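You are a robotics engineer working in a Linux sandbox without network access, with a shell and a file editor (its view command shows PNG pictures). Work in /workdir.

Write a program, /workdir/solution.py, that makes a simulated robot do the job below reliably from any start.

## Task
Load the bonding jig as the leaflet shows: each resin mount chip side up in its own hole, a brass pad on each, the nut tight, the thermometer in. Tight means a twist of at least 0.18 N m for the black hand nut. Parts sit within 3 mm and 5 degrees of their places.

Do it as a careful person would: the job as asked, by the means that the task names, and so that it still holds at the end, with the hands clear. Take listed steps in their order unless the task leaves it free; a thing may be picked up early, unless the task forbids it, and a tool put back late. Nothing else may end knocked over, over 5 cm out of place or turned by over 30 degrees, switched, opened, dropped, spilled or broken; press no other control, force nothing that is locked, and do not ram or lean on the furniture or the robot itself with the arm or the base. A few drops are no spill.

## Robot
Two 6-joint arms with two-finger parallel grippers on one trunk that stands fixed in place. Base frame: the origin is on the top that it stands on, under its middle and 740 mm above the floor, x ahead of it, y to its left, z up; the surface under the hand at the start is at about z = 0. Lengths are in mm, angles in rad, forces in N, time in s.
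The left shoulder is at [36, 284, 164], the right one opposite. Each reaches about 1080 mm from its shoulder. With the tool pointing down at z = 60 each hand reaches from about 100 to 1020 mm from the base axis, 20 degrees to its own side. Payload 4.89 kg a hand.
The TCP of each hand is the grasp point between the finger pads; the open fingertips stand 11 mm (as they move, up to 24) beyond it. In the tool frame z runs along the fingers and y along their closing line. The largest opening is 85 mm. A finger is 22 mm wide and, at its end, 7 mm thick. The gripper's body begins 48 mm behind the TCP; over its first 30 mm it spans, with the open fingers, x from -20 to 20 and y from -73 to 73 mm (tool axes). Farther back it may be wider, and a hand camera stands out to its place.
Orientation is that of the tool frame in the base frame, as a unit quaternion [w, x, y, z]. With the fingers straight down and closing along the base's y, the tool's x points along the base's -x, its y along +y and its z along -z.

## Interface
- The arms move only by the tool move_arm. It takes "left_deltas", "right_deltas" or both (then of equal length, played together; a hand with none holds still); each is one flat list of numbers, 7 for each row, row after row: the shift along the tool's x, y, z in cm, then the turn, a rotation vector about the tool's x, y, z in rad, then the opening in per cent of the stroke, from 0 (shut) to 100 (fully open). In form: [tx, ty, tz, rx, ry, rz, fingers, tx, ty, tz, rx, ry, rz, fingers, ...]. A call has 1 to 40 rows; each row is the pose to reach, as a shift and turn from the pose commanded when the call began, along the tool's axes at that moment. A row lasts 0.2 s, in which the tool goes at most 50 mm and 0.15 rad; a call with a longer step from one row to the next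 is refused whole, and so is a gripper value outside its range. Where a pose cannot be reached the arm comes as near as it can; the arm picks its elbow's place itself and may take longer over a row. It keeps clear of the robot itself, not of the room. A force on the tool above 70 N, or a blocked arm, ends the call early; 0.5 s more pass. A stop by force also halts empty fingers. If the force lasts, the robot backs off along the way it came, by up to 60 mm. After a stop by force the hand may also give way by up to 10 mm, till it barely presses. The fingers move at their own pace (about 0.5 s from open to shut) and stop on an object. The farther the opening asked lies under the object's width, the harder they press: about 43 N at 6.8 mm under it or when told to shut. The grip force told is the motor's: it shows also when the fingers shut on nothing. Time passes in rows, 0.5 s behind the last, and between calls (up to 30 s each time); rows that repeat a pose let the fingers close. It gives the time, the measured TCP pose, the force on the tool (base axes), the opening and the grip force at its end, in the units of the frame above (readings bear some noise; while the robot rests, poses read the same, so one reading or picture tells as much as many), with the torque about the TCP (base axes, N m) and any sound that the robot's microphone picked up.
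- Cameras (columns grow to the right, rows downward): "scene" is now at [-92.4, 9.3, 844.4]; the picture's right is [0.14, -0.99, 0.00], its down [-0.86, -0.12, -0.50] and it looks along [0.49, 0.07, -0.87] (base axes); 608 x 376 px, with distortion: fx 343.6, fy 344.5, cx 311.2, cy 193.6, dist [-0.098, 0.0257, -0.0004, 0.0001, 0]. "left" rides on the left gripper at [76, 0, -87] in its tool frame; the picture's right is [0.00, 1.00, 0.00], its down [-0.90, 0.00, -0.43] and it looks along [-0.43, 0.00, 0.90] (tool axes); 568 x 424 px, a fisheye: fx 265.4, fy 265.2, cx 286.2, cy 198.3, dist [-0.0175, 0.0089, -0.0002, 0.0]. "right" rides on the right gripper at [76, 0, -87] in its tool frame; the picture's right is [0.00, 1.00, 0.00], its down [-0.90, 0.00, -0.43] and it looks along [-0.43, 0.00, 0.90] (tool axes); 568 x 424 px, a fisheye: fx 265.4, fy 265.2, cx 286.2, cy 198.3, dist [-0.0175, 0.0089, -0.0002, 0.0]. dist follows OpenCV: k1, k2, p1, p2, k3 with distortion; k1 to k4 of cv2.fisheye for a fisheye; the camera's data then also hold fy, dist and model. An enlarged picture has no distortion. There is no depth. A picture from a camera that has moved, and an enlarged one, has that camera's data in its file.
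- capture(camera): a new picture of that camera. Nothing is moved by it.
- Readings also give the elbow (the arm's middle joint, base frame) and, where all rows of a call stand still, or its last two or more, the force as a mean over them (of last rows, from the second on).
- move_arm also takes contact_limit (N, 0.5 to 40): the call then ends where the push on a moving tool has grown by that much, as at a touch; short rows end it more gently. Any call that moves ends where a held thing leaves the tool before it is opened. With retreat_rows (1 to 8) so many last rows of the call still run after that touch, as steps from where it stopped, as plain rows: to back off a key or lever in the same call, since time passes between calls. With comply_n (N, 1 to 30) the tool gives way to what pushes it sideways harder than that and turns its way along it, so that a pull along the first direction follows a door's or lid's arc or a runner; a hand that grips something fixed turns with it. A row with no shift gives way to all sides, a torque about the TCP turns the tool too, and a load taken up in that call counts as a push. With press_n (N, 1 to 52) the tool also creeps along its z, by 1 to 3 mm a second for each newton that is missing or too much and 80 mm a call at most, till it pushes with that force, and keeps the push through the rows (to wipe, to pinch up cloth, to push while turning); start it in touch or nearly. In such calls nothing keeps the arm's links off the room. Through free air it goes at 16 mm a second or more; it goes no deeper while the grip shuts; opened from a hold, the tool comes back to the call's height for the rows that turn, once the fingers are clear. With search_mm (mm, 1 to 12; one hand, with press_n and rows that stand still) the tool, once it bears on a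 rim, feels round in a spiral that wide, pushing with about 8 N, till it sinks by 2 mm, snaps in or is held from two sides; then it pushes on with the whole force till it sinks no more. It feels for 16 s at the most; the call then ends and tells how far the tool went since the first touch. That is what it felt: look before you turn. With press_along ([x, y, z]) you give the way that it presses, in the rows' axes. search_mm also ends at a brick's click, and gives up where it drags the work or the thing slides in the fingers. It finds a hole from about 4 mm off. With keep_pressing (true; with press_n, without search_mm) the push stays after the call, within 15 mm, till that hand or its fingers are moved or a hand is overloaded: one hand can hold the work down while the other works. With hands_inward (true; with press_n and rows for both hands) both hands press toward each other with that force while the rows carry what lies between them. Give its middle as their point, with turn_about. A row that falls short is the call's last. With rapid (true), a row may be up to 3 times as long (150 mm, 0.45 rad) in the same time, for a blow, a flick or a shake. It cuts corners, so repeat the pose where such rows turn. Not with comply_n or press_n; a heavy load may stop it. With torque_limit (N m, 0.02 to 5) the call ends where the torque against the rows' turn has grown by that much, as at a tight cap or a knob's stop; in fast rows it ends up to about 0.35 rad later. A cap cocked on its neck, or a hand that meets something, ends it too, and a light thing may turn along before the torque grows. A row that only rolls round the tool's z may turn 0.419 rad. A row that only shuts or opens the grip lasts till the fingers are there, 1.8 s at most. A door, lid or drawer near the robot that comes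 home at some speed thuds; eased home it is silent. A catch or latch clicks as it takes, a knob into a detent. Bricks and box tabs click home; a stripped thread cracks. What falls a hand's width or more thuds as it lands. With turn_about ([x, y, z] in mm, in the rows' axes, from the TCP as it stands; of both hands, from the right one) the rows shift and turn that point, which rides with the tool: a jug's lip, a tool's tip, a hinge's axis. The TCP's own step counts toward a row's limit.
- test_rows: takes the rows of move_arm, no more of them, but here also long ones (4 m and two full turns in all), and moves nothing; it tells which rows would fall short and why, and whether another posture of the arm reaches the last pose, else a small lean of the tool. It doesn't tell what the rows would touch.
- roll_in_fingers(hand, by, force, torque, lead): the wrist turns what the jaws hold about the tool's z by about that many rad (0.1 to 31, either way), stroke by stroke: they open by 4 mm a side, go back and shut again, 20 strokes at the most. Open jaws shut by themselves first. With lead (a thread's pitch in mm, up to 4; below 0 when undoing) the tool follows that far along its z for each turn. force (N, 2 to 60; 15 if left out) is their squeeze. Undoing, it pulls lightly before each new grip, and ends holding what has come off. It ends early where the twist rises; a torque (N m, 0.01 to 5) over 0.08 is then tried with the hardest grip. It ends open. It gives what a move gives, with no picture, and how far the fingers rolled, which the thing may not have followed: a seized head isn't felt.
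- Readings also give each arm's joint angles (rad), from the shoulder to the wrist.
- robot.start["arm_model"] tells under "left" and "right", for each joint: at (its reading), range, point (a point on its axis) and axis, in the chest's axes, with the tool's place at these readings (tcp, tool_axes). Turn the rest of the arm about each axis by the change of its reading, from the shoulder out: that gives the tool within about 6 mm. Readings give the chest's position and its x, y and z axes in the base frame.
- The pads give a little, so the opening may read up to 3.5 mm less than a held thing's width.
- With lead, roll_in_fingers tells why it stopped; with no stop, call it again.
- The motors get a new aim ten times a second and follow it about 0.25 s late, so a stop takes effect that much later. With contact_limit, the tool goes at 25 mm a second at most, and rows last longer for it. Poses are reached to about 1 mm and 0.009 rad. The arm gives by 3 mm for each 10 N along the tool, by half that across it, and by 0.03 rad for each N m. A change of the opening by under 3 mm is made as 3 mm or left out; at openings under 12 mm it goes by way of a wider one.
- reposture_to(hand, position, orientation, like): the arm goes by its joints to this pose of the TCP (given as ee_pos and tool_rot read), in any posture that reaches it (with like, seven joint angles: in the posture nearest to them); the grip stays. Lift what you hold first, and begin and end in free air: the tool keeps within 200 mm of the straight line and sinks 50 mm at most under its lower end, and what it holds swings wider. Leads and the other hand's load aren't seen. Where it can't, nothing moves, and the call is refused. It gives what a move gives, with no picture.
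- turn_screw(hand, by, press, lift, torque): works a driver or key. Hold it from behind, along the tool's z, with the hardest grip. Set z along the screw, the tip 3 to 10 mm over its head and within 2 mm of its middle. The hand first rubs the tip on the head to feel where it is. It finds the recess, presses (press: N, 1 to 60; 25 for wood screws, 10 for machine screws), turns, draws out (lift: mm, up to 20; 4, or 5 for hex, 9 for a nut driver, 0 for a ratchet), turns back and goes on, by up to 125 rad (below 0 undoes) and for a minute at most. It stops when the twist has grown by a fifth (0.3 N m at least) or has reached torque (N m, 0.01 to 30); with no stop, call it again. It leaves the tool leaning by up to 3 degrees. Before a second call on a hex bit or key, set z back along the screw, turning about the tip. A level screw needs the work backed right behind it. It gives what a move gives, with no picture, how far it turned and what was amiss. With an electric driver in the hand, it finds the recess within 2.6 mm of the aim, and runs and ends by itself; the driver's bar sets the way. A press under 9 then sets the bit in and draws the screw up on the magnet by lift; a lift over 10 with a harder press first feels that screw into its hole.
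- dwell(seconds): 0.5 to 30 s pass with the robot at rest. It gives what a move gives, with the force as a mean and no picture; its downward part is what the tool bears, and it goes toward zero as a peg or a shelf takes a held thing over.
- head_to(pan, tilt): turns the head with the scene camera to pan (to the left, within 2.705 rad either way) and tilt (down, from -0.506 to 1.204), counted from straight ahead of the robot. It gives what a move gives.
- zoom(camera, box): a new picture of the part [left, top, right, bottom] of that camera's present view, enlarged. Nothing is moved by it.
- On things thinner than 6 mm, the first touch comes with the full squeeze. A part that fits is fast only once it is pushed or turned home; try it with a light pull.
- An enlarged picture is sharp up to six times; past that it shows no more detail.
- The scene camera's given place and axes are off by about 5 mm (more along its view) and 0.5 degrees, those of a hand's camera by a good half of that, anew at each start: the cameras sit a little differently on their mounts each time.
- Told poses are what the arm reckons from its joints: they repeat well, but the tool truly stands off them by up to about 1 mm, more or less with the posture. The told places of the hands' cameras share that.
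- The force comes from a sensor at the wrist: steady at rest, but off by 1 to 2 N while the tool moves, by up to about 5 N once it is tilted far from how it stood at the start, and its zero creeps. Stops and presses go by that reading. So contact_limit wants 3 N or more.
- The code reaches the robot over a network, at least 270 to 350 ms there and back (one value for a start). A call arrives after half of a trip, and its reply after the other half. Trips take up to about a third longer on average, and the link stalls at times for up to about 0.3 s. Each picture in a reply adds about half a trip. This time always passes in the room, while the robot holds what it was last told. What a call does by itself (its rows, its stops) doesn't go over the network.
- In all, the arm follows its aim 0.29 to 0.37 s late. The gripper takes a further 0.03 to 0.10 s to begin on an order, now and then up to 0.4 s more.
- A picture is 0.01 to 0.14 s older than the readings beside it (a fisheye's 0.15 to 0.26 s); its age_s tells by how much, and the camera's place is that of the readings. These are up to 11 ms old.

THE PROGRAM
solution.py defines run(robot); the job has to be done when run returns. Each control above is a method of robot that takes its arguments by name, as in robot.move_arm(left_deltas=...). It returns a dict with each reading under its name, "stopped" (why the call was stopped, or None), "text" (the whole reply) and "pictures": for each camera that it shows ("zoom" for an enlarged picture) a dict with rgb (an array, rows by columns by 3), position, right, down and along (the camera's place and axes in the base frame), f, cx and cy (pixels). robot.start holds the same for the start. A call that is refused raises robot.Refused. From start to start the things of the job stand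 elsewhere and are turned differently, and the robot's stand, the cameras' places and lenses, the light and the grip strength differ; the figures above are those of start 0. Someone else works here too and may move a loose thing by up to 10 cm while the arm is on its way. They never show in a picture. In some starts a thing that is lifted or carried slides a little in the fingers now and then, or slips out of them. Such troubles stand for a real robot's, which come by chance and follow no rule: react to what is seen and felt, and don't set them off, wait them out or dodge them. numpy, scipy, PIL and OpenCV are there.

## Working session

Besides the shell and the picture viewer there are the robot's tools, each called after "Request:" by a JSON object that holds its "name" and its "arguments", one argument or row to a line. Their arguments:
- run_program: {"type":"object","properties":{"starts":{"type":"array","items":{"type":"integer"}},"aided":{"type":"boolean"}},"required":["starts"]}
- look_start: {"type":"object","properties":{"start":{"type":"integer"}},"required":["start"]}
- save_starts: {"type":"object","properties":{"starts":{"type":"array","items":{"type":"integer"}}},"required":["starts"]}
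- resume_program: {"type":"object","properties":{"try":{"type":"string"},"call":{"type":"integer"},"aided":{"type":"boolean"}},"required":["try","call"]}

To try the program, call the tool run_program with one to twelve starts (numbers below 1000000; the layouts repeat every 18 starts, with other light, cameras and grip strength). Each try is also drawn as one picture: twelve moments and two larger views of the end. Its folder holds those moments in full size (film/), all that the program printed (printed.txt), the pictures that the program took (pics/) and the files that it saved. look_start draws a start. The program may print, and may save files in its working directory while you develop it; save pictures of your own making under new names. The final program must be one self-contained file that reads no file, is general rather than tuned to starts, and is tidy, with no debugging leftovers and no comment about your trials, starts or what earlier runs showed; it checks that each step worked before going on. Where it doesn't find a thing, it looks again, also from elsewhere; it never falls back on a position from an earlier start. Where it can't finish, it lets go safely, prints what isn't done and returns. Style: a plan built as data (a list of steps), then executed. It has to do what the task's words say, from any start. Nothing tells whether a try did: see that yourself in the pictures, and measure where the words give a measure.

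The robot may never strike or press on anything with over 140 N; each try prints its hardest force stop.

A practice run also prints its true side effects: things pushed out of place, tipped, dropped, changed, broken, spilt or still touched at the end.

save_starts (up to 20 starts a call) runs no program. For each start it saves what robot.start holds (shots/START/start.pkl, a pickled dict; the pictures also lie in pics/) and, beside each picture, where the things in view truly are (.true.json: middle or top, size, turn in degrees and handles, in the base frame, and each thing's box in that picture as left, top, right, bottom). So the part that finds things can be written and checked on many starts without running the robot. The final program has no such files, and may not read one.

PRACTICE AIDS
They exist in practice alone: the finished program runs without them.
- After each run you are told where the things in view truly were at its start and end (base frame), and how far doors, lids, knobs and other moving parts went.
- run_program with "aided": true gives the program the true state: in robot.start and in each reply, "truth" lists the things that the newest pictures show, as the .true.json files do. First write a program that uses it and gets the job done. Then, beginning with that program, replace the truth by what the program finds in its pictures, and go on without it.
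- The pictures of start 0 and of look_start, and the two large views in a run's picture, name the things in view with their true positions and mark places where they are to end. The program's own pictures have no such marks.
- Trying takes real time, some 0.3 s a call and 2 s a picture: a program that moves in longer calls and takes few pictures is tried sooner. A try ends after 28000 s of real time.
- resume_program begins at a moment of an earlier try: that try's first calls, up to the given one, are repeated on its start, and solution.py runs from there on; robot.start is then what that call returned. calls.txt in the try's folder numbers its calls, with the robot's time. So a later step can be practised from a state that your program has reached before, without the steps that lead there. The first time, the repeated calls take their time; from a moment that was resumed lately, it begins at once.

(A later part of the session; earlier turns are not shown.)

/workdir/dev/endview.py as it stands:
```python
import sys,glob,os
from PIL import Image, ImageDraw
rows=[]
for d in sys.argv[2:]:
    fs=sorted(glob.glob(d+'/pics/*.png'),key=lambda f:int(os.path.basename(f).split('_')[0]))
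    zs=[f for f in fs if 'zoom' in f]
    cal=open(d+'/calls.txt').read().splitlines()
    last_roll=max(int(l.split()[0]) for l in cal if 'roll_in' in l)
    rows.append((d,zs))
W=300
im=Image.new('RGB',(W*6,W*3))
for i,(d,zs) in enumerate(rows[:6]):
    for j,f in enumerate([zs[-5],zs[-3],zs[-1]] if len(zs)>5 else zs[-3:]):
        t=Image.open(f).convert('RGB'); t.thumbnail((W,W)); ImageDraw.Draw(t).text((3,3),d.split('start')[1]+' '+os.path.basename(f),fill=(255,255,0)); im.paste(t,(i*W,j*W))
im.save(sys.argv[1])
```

View /tmp/slips.png

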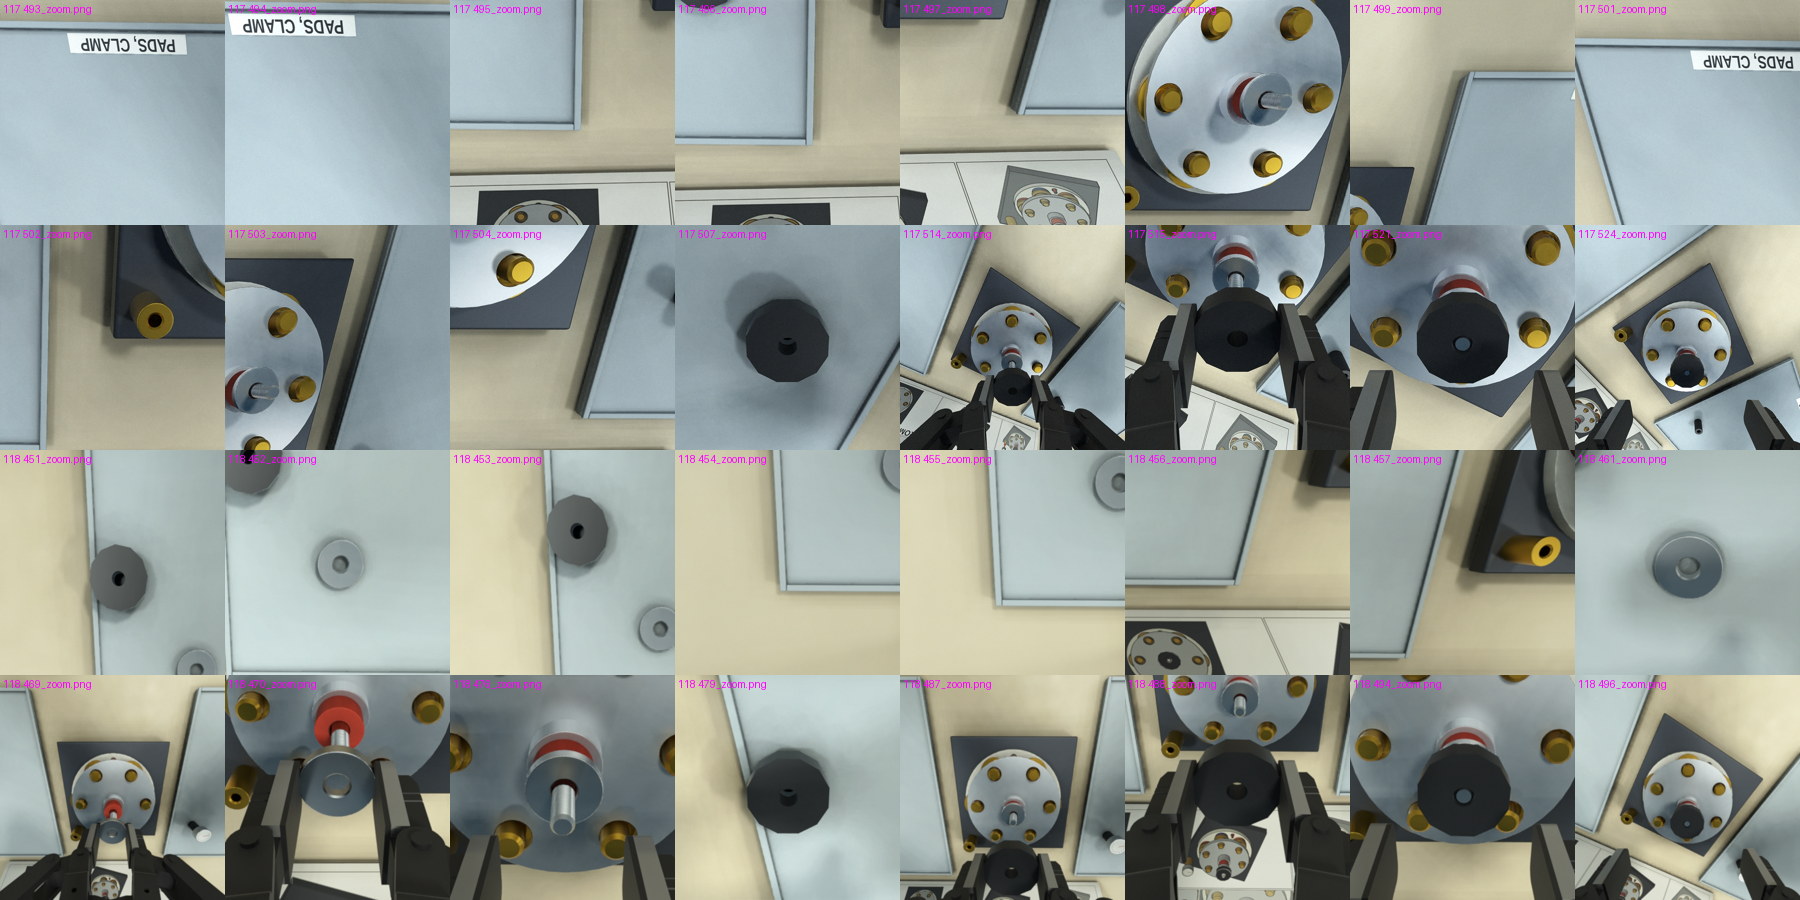

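Request:
{"name": "run_program", "arguments": {
  "starts": [120,121,122,123,124,125]
}}

```text
start 120: the program ran to its end; ended at 988 s after 392 calls; force stops 0; side effects: none; picture: runs/035_start120/film.png
truly, at the start (base frame, mm): bonding jig base middle [340.0, -30.0, 58.0], turned -90.0 degrees; white locating disc middle [403.0, 276.0, 21.0], turned -6.0 degrees; red resin mount middle [237.0, 220.0, 18.0], turned -90.0 degrees; black resin mount middle [288.0, 265.0, 18.0], turned 9.0 degrees; yellow resin mount middle [237.0, 145.0, 18.0], turned -90.0 degrees; green resin mount middle [300.0, 145.0, 18.0], turned -90.0 degrees; orange resin mount middle [300.0, 220.0, 18.0], turned -90.0 degrees; blue resin mount middle [214.0, 269.0, 18.0], turned 54.0 degrees; brass pressure pad middle [304.0, -205.0, 23.0], turned -90.0 degrees; brass pressure pad middle [304.0, -280.0, 23.0], turned -90.0 degrees; brass pressure pad middle [308.0, -338.0, 23.0], turned -9.0 degrees; brass pressure pad middle [236.0, -205.0, 23.0], turned -90.0 degrees; brass pressure pad middle [224.0, -277.0, 23.0], turned -69.0 degrees; brass pressure pad middle [242.0, -390.0, 23.0], turned -39.0 degrees; pressure plate middle [415.0, -218.0, 19.0], turned -90.0 degrees; red buffer sleeve middle [357.0, -394.0, 16.0], turned 117.0 degrees
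truly, at the end (base frame, mm): bonding jig base middle [339.0, -30.0, 58.0], turned -90.0 degrees; white locating disc middle [339.0, -31.0, 34.0], turned -90.0 degrees; red resin mount middle [339.0, -79.0, 31.0], turned -90.0 degrees; black resin mount middle [381.0, -55.0, 31.0], turned -22.0 degrees; yellow resin mount middle [381.0, -7.0, 31.0], turned -73.0 degrees; green resin mount middle [339.0, 16.0, 31.0], turned -122.0 degrees; orange resin mount middle [297.0, -7.0, 31.0], turned -89.0 degrees; blue resin mount middle [298.0, -55.0, 31.0], turned 22.0 degrees; brass pressure pad middle [298.0, -55.0, 52.0], turned -90.0 degrees; brass pressure pad middle [338.0, 17.0, 52.0], turned -45.0 degrees; brass pressure pad middle [380.0, -55.0, 52.0], turned -10.0 degrees; brass pressure pad middle [297.0, -7.0, 52.0], turned -91.0 degrees; brass pressure pad middle [381.0, -6.0, 52.0], turned -67.0 degrees; brass pressure pad middle [339.0, -79.0, 52.0], turned -9.0 degrees; pressure plate middle [339.0, -30.0, 61.0], turned -90.0 degrees; red buffer sleeve middle [339.0, -31.0, 80.0], turned 115.0 degrees
The jig is loaded.

start 121: the program ran to its end; ended at 943 s after 384 calls; force stops 0; side effects: none; picture: runs/035_start121/film.png
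truly, at the start (base frame, mm): bonding jig base middle [340.0, 20.0, 58.0], turned -90.0 degrees; white locating disc middle [405.0, 305.0, 21.0], turned -90.0 degrees; red resin mount middle [237.0, 270.0, 18.0], turned -90.0 degrees; black resin mount middle [300.0, 345.0, 18.0], turned -90.0 degrees; yellow resin mount middle [237.0, 195.0, 18.0], turned -90.0 degrees; green resin mount middle [300.0, 195.0, 18.0], turned -90.0 degrees; orange resin mount middle [293.0, 278.0, 18.0], turned -85.0 degrees; blue resin mount middle [237.0, 345.0, 18.0], turned -90.0 degrees; brass pressure pad middle [311.0, -172.0, 23.0], turned -90.0 degrees; brass pressure pad middle [311.0, -247.0, 23.0], turned -90.0 degrees; brass pressure pad middle [312.0, -322.0, 23.0], turned -90.0 degrees; brass pressure pad middle [243.0, -172.0, 23.0], turned -90.0 degrees; brass pressure pad middle [243.0, -247.0, 23.0], turned -90.0 degrees; brass pressure pad middle [241.0, -307.0, 23.0], turned 13.0 degrees; pressure plate middle [422.0, -184.0, 19.0], turned -90.0 degrees; red buffer sleeve middle [361.0, -366.0, 16.0], turned 39.0 degrees
truly, at the end (base frame, mm): bonding jig base middle [339.0, 20.0, 58.0], turned -90.0 degrees; white locating disc middle [339.0, 19.0, 34.0], turned -90.0 degrees; red resin mount middle [339.0, -29.0, 31.0], turned -63.0 degrees; black resin mount middle [380.0, -5.0, 31.0], turned -122.0 degrees; yellow resin mount middle [381.0, 43.0, 31.0], turned -74.0 degrees; green resin mount middle [339.0, 67.0, 31.0], turned -119.0 degrees; orange resin mount middle [297.0, 44.0, 31.0], turned -85.0 degrees; blue resin mount middle [297.0, -5.0, 31.0], turned -138.0 degrees; brass pressure pad middle [298.0, -5.0, 52.0], turned -89.0 degrees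; brass pressure pad middle [339.0, 67.0, 52.0], turned -60.0 degrees; brass pressure pad middle [381.0, -5.0, 52.0], turned -90.0 degrees; brass pressure pad middle [298.0, 43.0, 52.0], turned -90.0 degrees; brass pressure pad middle [380.0, 44.0, 52.0], turned -89.0 degrees; brass pressure pad middle [340.0, -29.0, 52.0], turned 30.0 degrees; pressure plate middle [339.0, 19.0, 61.0], turned -90.0 degrees; red buffer sleeve middle [340.0, 19.0, 80.0], turned 38.0 degrees
The jig is loaded.

start 122: the program ran to its end; ended at 975 s after 398 calls; force stops 0; side effects: none; picture: runs/035_start122/film.png
truly, at the start (base frame, mm): bonding jig base middle [340.0, 120.0, 58.0], turned -90.0 degrees; white locating disc middle [405.0, 405.0, 21.0], turned -90.0 degrees; red resin mount middle [212.0, 374.0, 18.0], turned 82.0 degrees; black resin mount middle [283.0, 517.0, 16.0], turned -94.0 degrees; yellow resin mount middle [237.0, 295.0, 18.0], turned -90.0 degrees; green resin mount middle [300.0, 295.0, 18.0], turned -90.0 degrees; orange resin mount middle [300.0, 370.0, 18.0], turned -90.0 degrees; blue resin mount middle [214.0, 470.0, 18.0], turned -57.0 degrees; brass pressure pad middle [304.0, -55.0, 23.0], turned -90.0 degrees; brass pressure pad middle [304.0, -130.0, 23.0], turned -90.0 degrees; brass pressure pad middle [304.0, -205.0, 23.0], turned -90.0 degrees; brass pressure pad middle [236.0, -55.0, 23.0], turned -90.0 degrees; brass pressure pad middle [221.0, -135.0, 23.0], turned 129.0 degrees; brass pressure pad middle [232.0, -235.0, 23.0], turned -144.0 degrees; pressure plate middle [415.0, -68.0, 19.0], turned -90.0 degrees; red buffer sleeve middle [386.0, -163.0, 16.0], turned -99.0 degrees
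truly, at the end (base frame, mm): bonding jig base middle [340.0, 120.0, 58.0], turned -90.0 degrees; white locating disc middle [340.0, 119.0, 34.0], turned -90.0 degrees; red resin mount middle [340.0, 71.0, 31.0], turned -26.0 degrees; black resin mount middle [381.0, 95.0, 31.0], turned -79.0 degrees; yellow resin mount middle [382.0, 143.0, 31.0], turned -48.0 degrees; green resin mount middle [340.0, 167.0, 31.0], turned -103.0 degrees; orange resin mount middle [299.0, 144.0, 31.0], turned -87.0 degrees; blue resin mount middle [298.0, 96.0, 31.0], turned -133.0 degrees; brass pressure pad middle [298.0, 95.0, 52.0], turned -89.0 degrees; brass pressure pad middle [341.0, 167.0, 52.0], turned -90.0 degrees; brass pressure pad middle [382.0, 95.0, 52.0], turned -96.0 degrees; brass pressure pad middle [299.0, 144.0, 52.0], turned -90.0 degrees; brass pressure pad middle [383.0, 143.0, 52.0], turned 174.0 degrees; brass pressure pad middle [340.0, 72.0, 52.0], turned -144.0 degrees; pressure plate middle [340.0, 119.0, 61.0], turned -90.0 degrees; red buffer sleeve middle [340.0, 120.0, 80.0], turned -100.0 degrees
The jig is loaded.

start 123: the program ran to its end; ended at 1115 s after 464 calls; force stops 0; side effects: none; picture: runs/035_start123/film.png
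truly, at the start (base frame, mm): bonding jig base middle [290.0, 20.0, 58.0], turned -90.0 degrees; white locating disc middle [355.0, 305.0, 21.0], turned -90.0 degrees; red resin mount middle [182.0, 277.0, 18.0], turned 104.0 degrees; black resin mount middle [237.0, 366.0, 18.0], turned 50.0 degrees; yellow resin mount middle [187.0, 195.0, 18.0], turned -90.0 degrees; green resin mount middle [250.0, 195.0, 18.0], turned -90.0 degrees; orange resin mount middle [250.0, 270.0, 18.0], turned -90.0 degrees; blue resin mount middle [180.0, 366.0, 18.0], turned -167.0 degrees; brass pressure pad middle [254.0, -155.0, 23.0], turned -90.0 degrees; brass pressure pad middle [254.0, -212.0, 23.0], turned -134.0 degrees; brass pressure pad middle [254.0, -305.0, 23.0], turned -90.0 degrees; brass pressure pad middle [186.0, -155.0, 23.0], turned -90.0 degrees; brass pressure pad middle [172.0, -246.0, 23.0], turned 23.0 degrees; brass pressure pad middle [177.0, -327.0, 23.0], turned -117.0 degrees; pressure plate middle [365.0, -168.0, 19.0], turned -90.0 degrees; red buffer sleeve middle [405.0, -275.0, 16.0], turned -90.0 degrees
truly, at the end (base frame, mm): bonding jig base middle [289.0, 20.0, 58.0], turned -90.0 degrees; white locating disc middle [290.0, 21.0, 34.0], turned -90.0 degrees; red resin mount middle [290.0, -27.0, 31.0], turned 150.0 degrees; black resin mount middle [332.0, -3.0, 31.0], turned 34.0 degrees; yellow resin mount middle [332.0, 44.0, 31.0], turned -94.0 degrees; green resin mount middle [290.0, 69.0, 31.0], turned -122.0 degrees; orange resin mount middle [248.0, 45.0, 31.0], turned -108.0 degrees; blue resin mount middle [248.0, -3.0, 31.0], turned 133.0 degrees; brass pressure pad middle [248.0, -3.0, 52.0], turned -90.0 degrees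; brass pressure pad middle [290.0, 68.0, 52.0], turned -119.0 degrees; brass pressure pad middle [331.0, -3.0, 52.0], turned -120.0 degrees; brass pressure pad middle [249.0, 45.0, 52.0], turned -91.0 degrees; brass pressure pad middle [332.0, 44.0, 52.0], turned 21.0 degrees; brass pressure pad middle [290.0, -27.0, 52.0], turned -111.0 degrees; pressure plate middle [290.0, 20.0, 61.0], turned -90.0 degrees; red buffer sleeve middle [289.0, 20.0, 80.0], turned -92.0 degrees
While trying to place the pad on the red mount: the fingers did not get hold of it
The jig is loaded.

start 124: the program ran to its end; ended at 963 s after 404 calls; force stops 0; side effects: none; picture: runs/035_start124/film.png
truly, at the start (base frame, mm): bonding jig base middle [340.0, 120.0, 58.0], turned -90.0 degrees; white locating disc middle [405.0, 405.0, 21.0], turned -90.0 degrees; red resin mount middle [237.0, 370.0, 18.0], turned -90.0 degrees; black resin mount middle [300.0, 445.0, 18.0], turned -90.0 degrees; yellow resin mount middle [237.0, 295.0, 18.0], turned -90.0 degrees; green resin mount middle [300.0, 295.0, 18.0], turned -90.0 degrees; orange resin mount middle [290.0, 347.0, 18.0], turned -24.0 degrees; blue resin mount middle [222.0, 473.0, 18.0], turned 139.0 degrees; brass pressure pad middle [304.0, -55.0, 23.0], turned -90.0 degrees; brass pressure pad middle [307.0, -156.0, 23.0], turned -20.0 degrees; brass pressure pad middle [288.0, -235.0, 23.0], turned 39.0 degrees; brass pressure pad middle [236.0, -55.0, 23.0], turned -90.0 degrees; brass pressure pad middle [234.0, -110.0, 23.0], turned 1.0 degrees; brass pressure pad middle [221.0, -242.0, 23.0], turned 121.0 degrees; pressure plate middle [415.0, -68.0, 19.0], turned -90.0 degrees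; red buffer sleeve middle [455.0, -175.0, 16.0], turned -90.0 degrees
truly, at the end (base frame, mm): bonding jig base middle [339.0, 119.0, 58.0], turned -90.0 degrees; white locating disc middle [340.0, 120.0, 34.0], turned -90.0 degrees; red resin mount middle [340.0, 72.0, 31.0], turned -91.0 degrees; black resin mount middle [381.0, 96.0, 31.0], turned -103.0 degrees; yellow resin mount middle [382.0, 144.0, 31.0], turned -62.0 degrees; green resin mount middle [341.0, 168.0, 31.0], turned -122.0 degrees; orange resin mount middle [299.0, 144.0, 31.0], turned -25.0 degrees; blue resin mount middle [298.0, 97.0, 31.0], turned 59.0 degrees; brass pressure pad middle [299.0, 96.0, 52.0], turned -89.0 degrees; brass pressure pad middle [382.0, 144.0, 52.0], turned 10.0 degrees; brass pressure pad middle [382.0, 95.0, 52.0], turned 38.0 degrees; brass pressure pad middle [299.0, 144.0, 52.0], turned -90.0 degrees; brass pressure pad middle [341.0, 168.0, 52.0], turned 0.0 degrees; brass pressure pad middle [340.0, 72.0, 52.0], turned 122.0 degrees; pressure plate middle [339.0, 119.0, 61.0], turned -90.0 degrees; red buffer sleeve middle [340.0, 119.0, 80.0], turned -91.0 degrees
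The jig is loaded.

start 125: the program ran to its end; ended at 1018 s after 420 calls; force stops 0; side effects: none; picture: runs/035_start125/film.png
truly, at the start (base frame, mm): bonding jig base middle [340.0, 20.0, 58.0], turned -90.0 degrees; white locating disc middle [405.0, 305.0, 21.0], turned -90.0 degrees; red resin mount middle [237.0, 270.0, 18.0], turned -90.0 degrees; black resin mount middle [300.0, 345.0, 18.0], turned -90.0 degrees; yellow resin mount middle [237.0, 195.0, 18.0], turned -90.0 degrees; green resin mount middle [300.0, 195.0, 18.0], turned -90.0 degrees; orange resin mount middle [300.0, 270.0, 18.0], turned -90.0 degrees; blue resin mount middle [226.0, 319.0, 18.0], turned 160.0 degrees; brass pressure pad middle [304.0, -155.0, 23.0], turned -90.0 degrees; brass pressure pad middle [304.0, -230.0, 23.0], turned -90.0 degrees; brass pressure pad middle [294.0, -324.0, 23.0], turned -60.0 degrees; brass pressure pad middle [236.0, -155.0, 23.0], turned -90.0 degrees; brass pressure pad middle [245.0, -242.0, 23.0], turned 28.0 degrees; brass pressure pad middle [236.0, -305.0, 23.0], turned -90.0 degrees; pressure plate middle [415.0, -168.0, 19.0], turned -90.0 degrees; red buffer sleeve middle [455.0, -275.0, 16.0], turned -90.0 degrees
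truly, at the end (base frame, mm): bonding jig base middle [339.0, 19.0, 58.0], turned -90.0 degrees; white locating disc middle [340.0, 20.0, 34.0], turned -90.0 degrees; red resin mount middle [340.0, -28.0, 31.0], turned -64.0 degrees; black resin mount middle [382.0, -4.0, 31.0], turned -121.0 degrees; green resin mount middle [340.0, 68.0, 31.0], turned -103.0 degrees; orange resin mount middle [298.0, 44.0, 31.0], turned -166.0 degrees; brass pressure pad middle [299.0, -4.0, 52.0], turned -89.0 degrees; brass pressure pad middle [341.0, 68.0, 52.0], turned -60.0 degrees; brass pressure pad middle [382.0, -4.0, 52.0], turned -61.0 degrees; brass pressure pad middle [299.0, 44.0, 52.0], turned -90.0 degrees; brass pressure pad middle [382.0, 44.0, 52.0], turned 29.0 degrees; brass pressure pad middle [341.0, -28.0, 52.0], turned -74.0 degrees; pressure plate middle [340.0, 20.0, 61.0], turned -90.0 degrees; red buffer sleeve middle [340.0, 19.0, 80.0], turned -92.0 degrees; thick washer middle [340.0, 19.0, 90.0], turned 121.0 degrees; dial thermometer middle [407.0, -49.0, 43.0], turned -88.0 degrees
While trying to place the orange mount: the fingers did not get hold of it
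The jig is loaded.
```

```bash
cd /workdir; python dev/endview.py /tmp/end3.png runs/035_start12{0,1,2,3,4,5}; cat runs/03[345]_start1*/printed.txt | sed 's/.*: //' | sort | uniq -c; grep -l While runs/03[345]_start1*/printed.txt | wc -l; cmp solution.py runs/035_start125/solution.py && echo same; grep -nE "dbg|open\(|pickle|import |truth|aided" solution.py
```

```text
     18 The jig is loaded.
      4 it slipped out of the fingers
      9 the fingers did not get hold of it
      2 the fingers met something
10
same
7:from collections import Counter, namedtuple
8:from dataclasses import dataclass, field
9:from functools import cached_property, lru_cache
11:import cv2
12:import numpy as np
13:from scipy.spatial.transform import Rotation
```

View /tmp/end3.png

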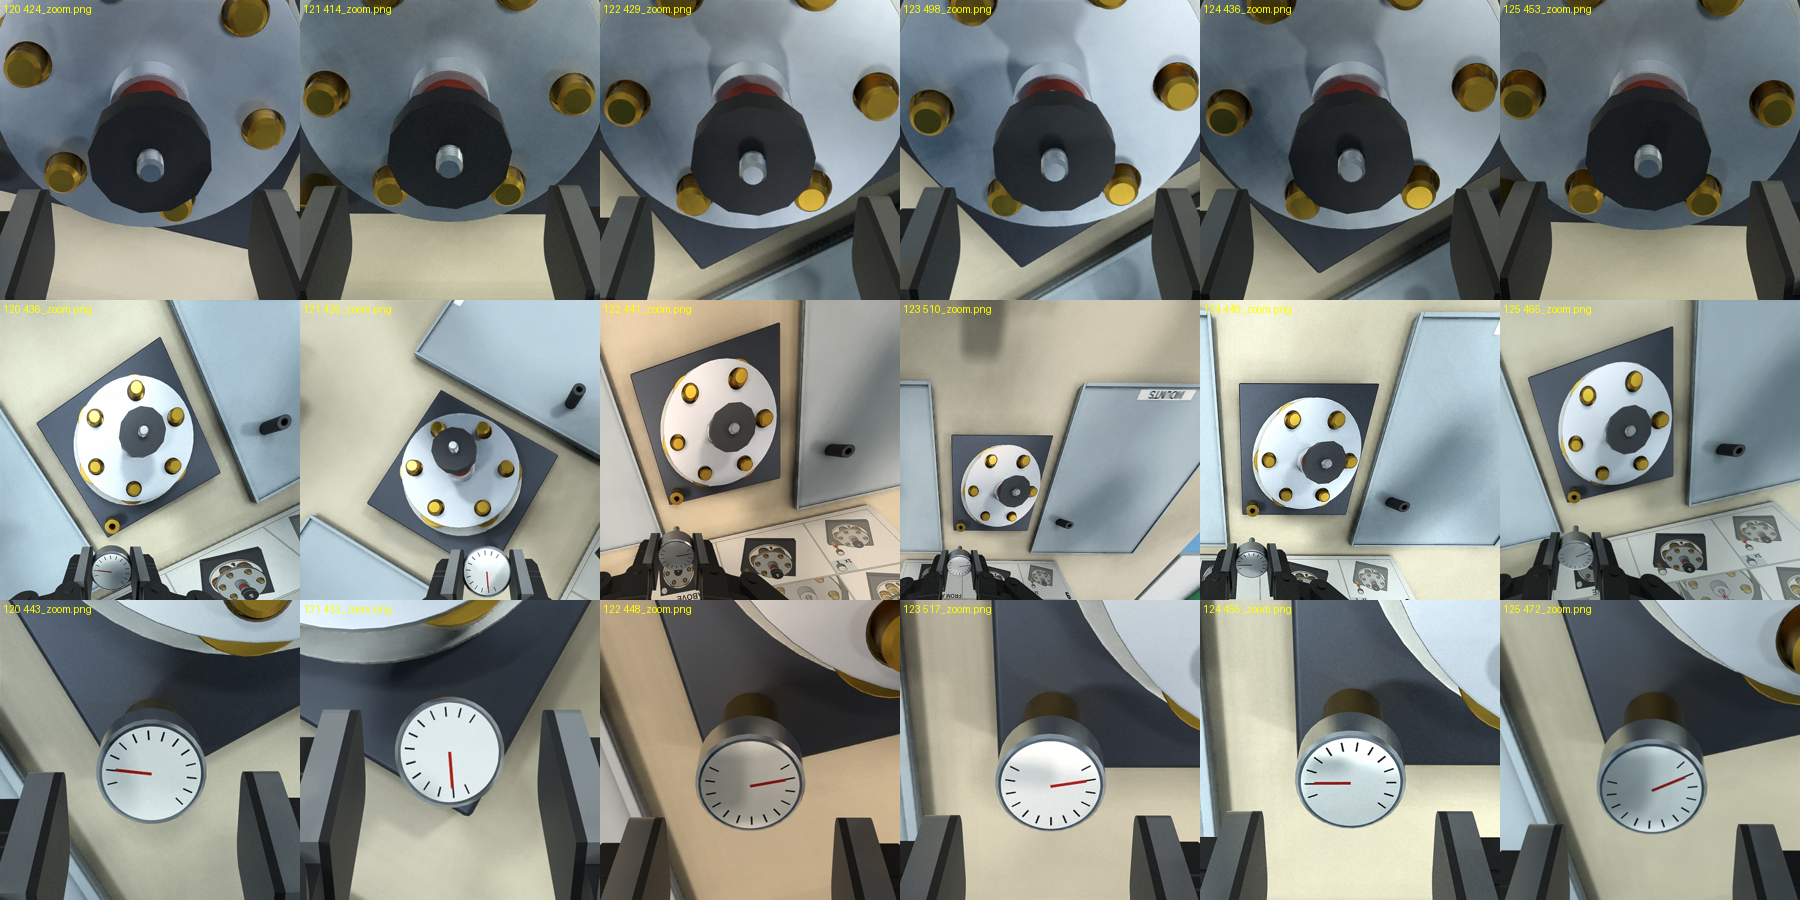

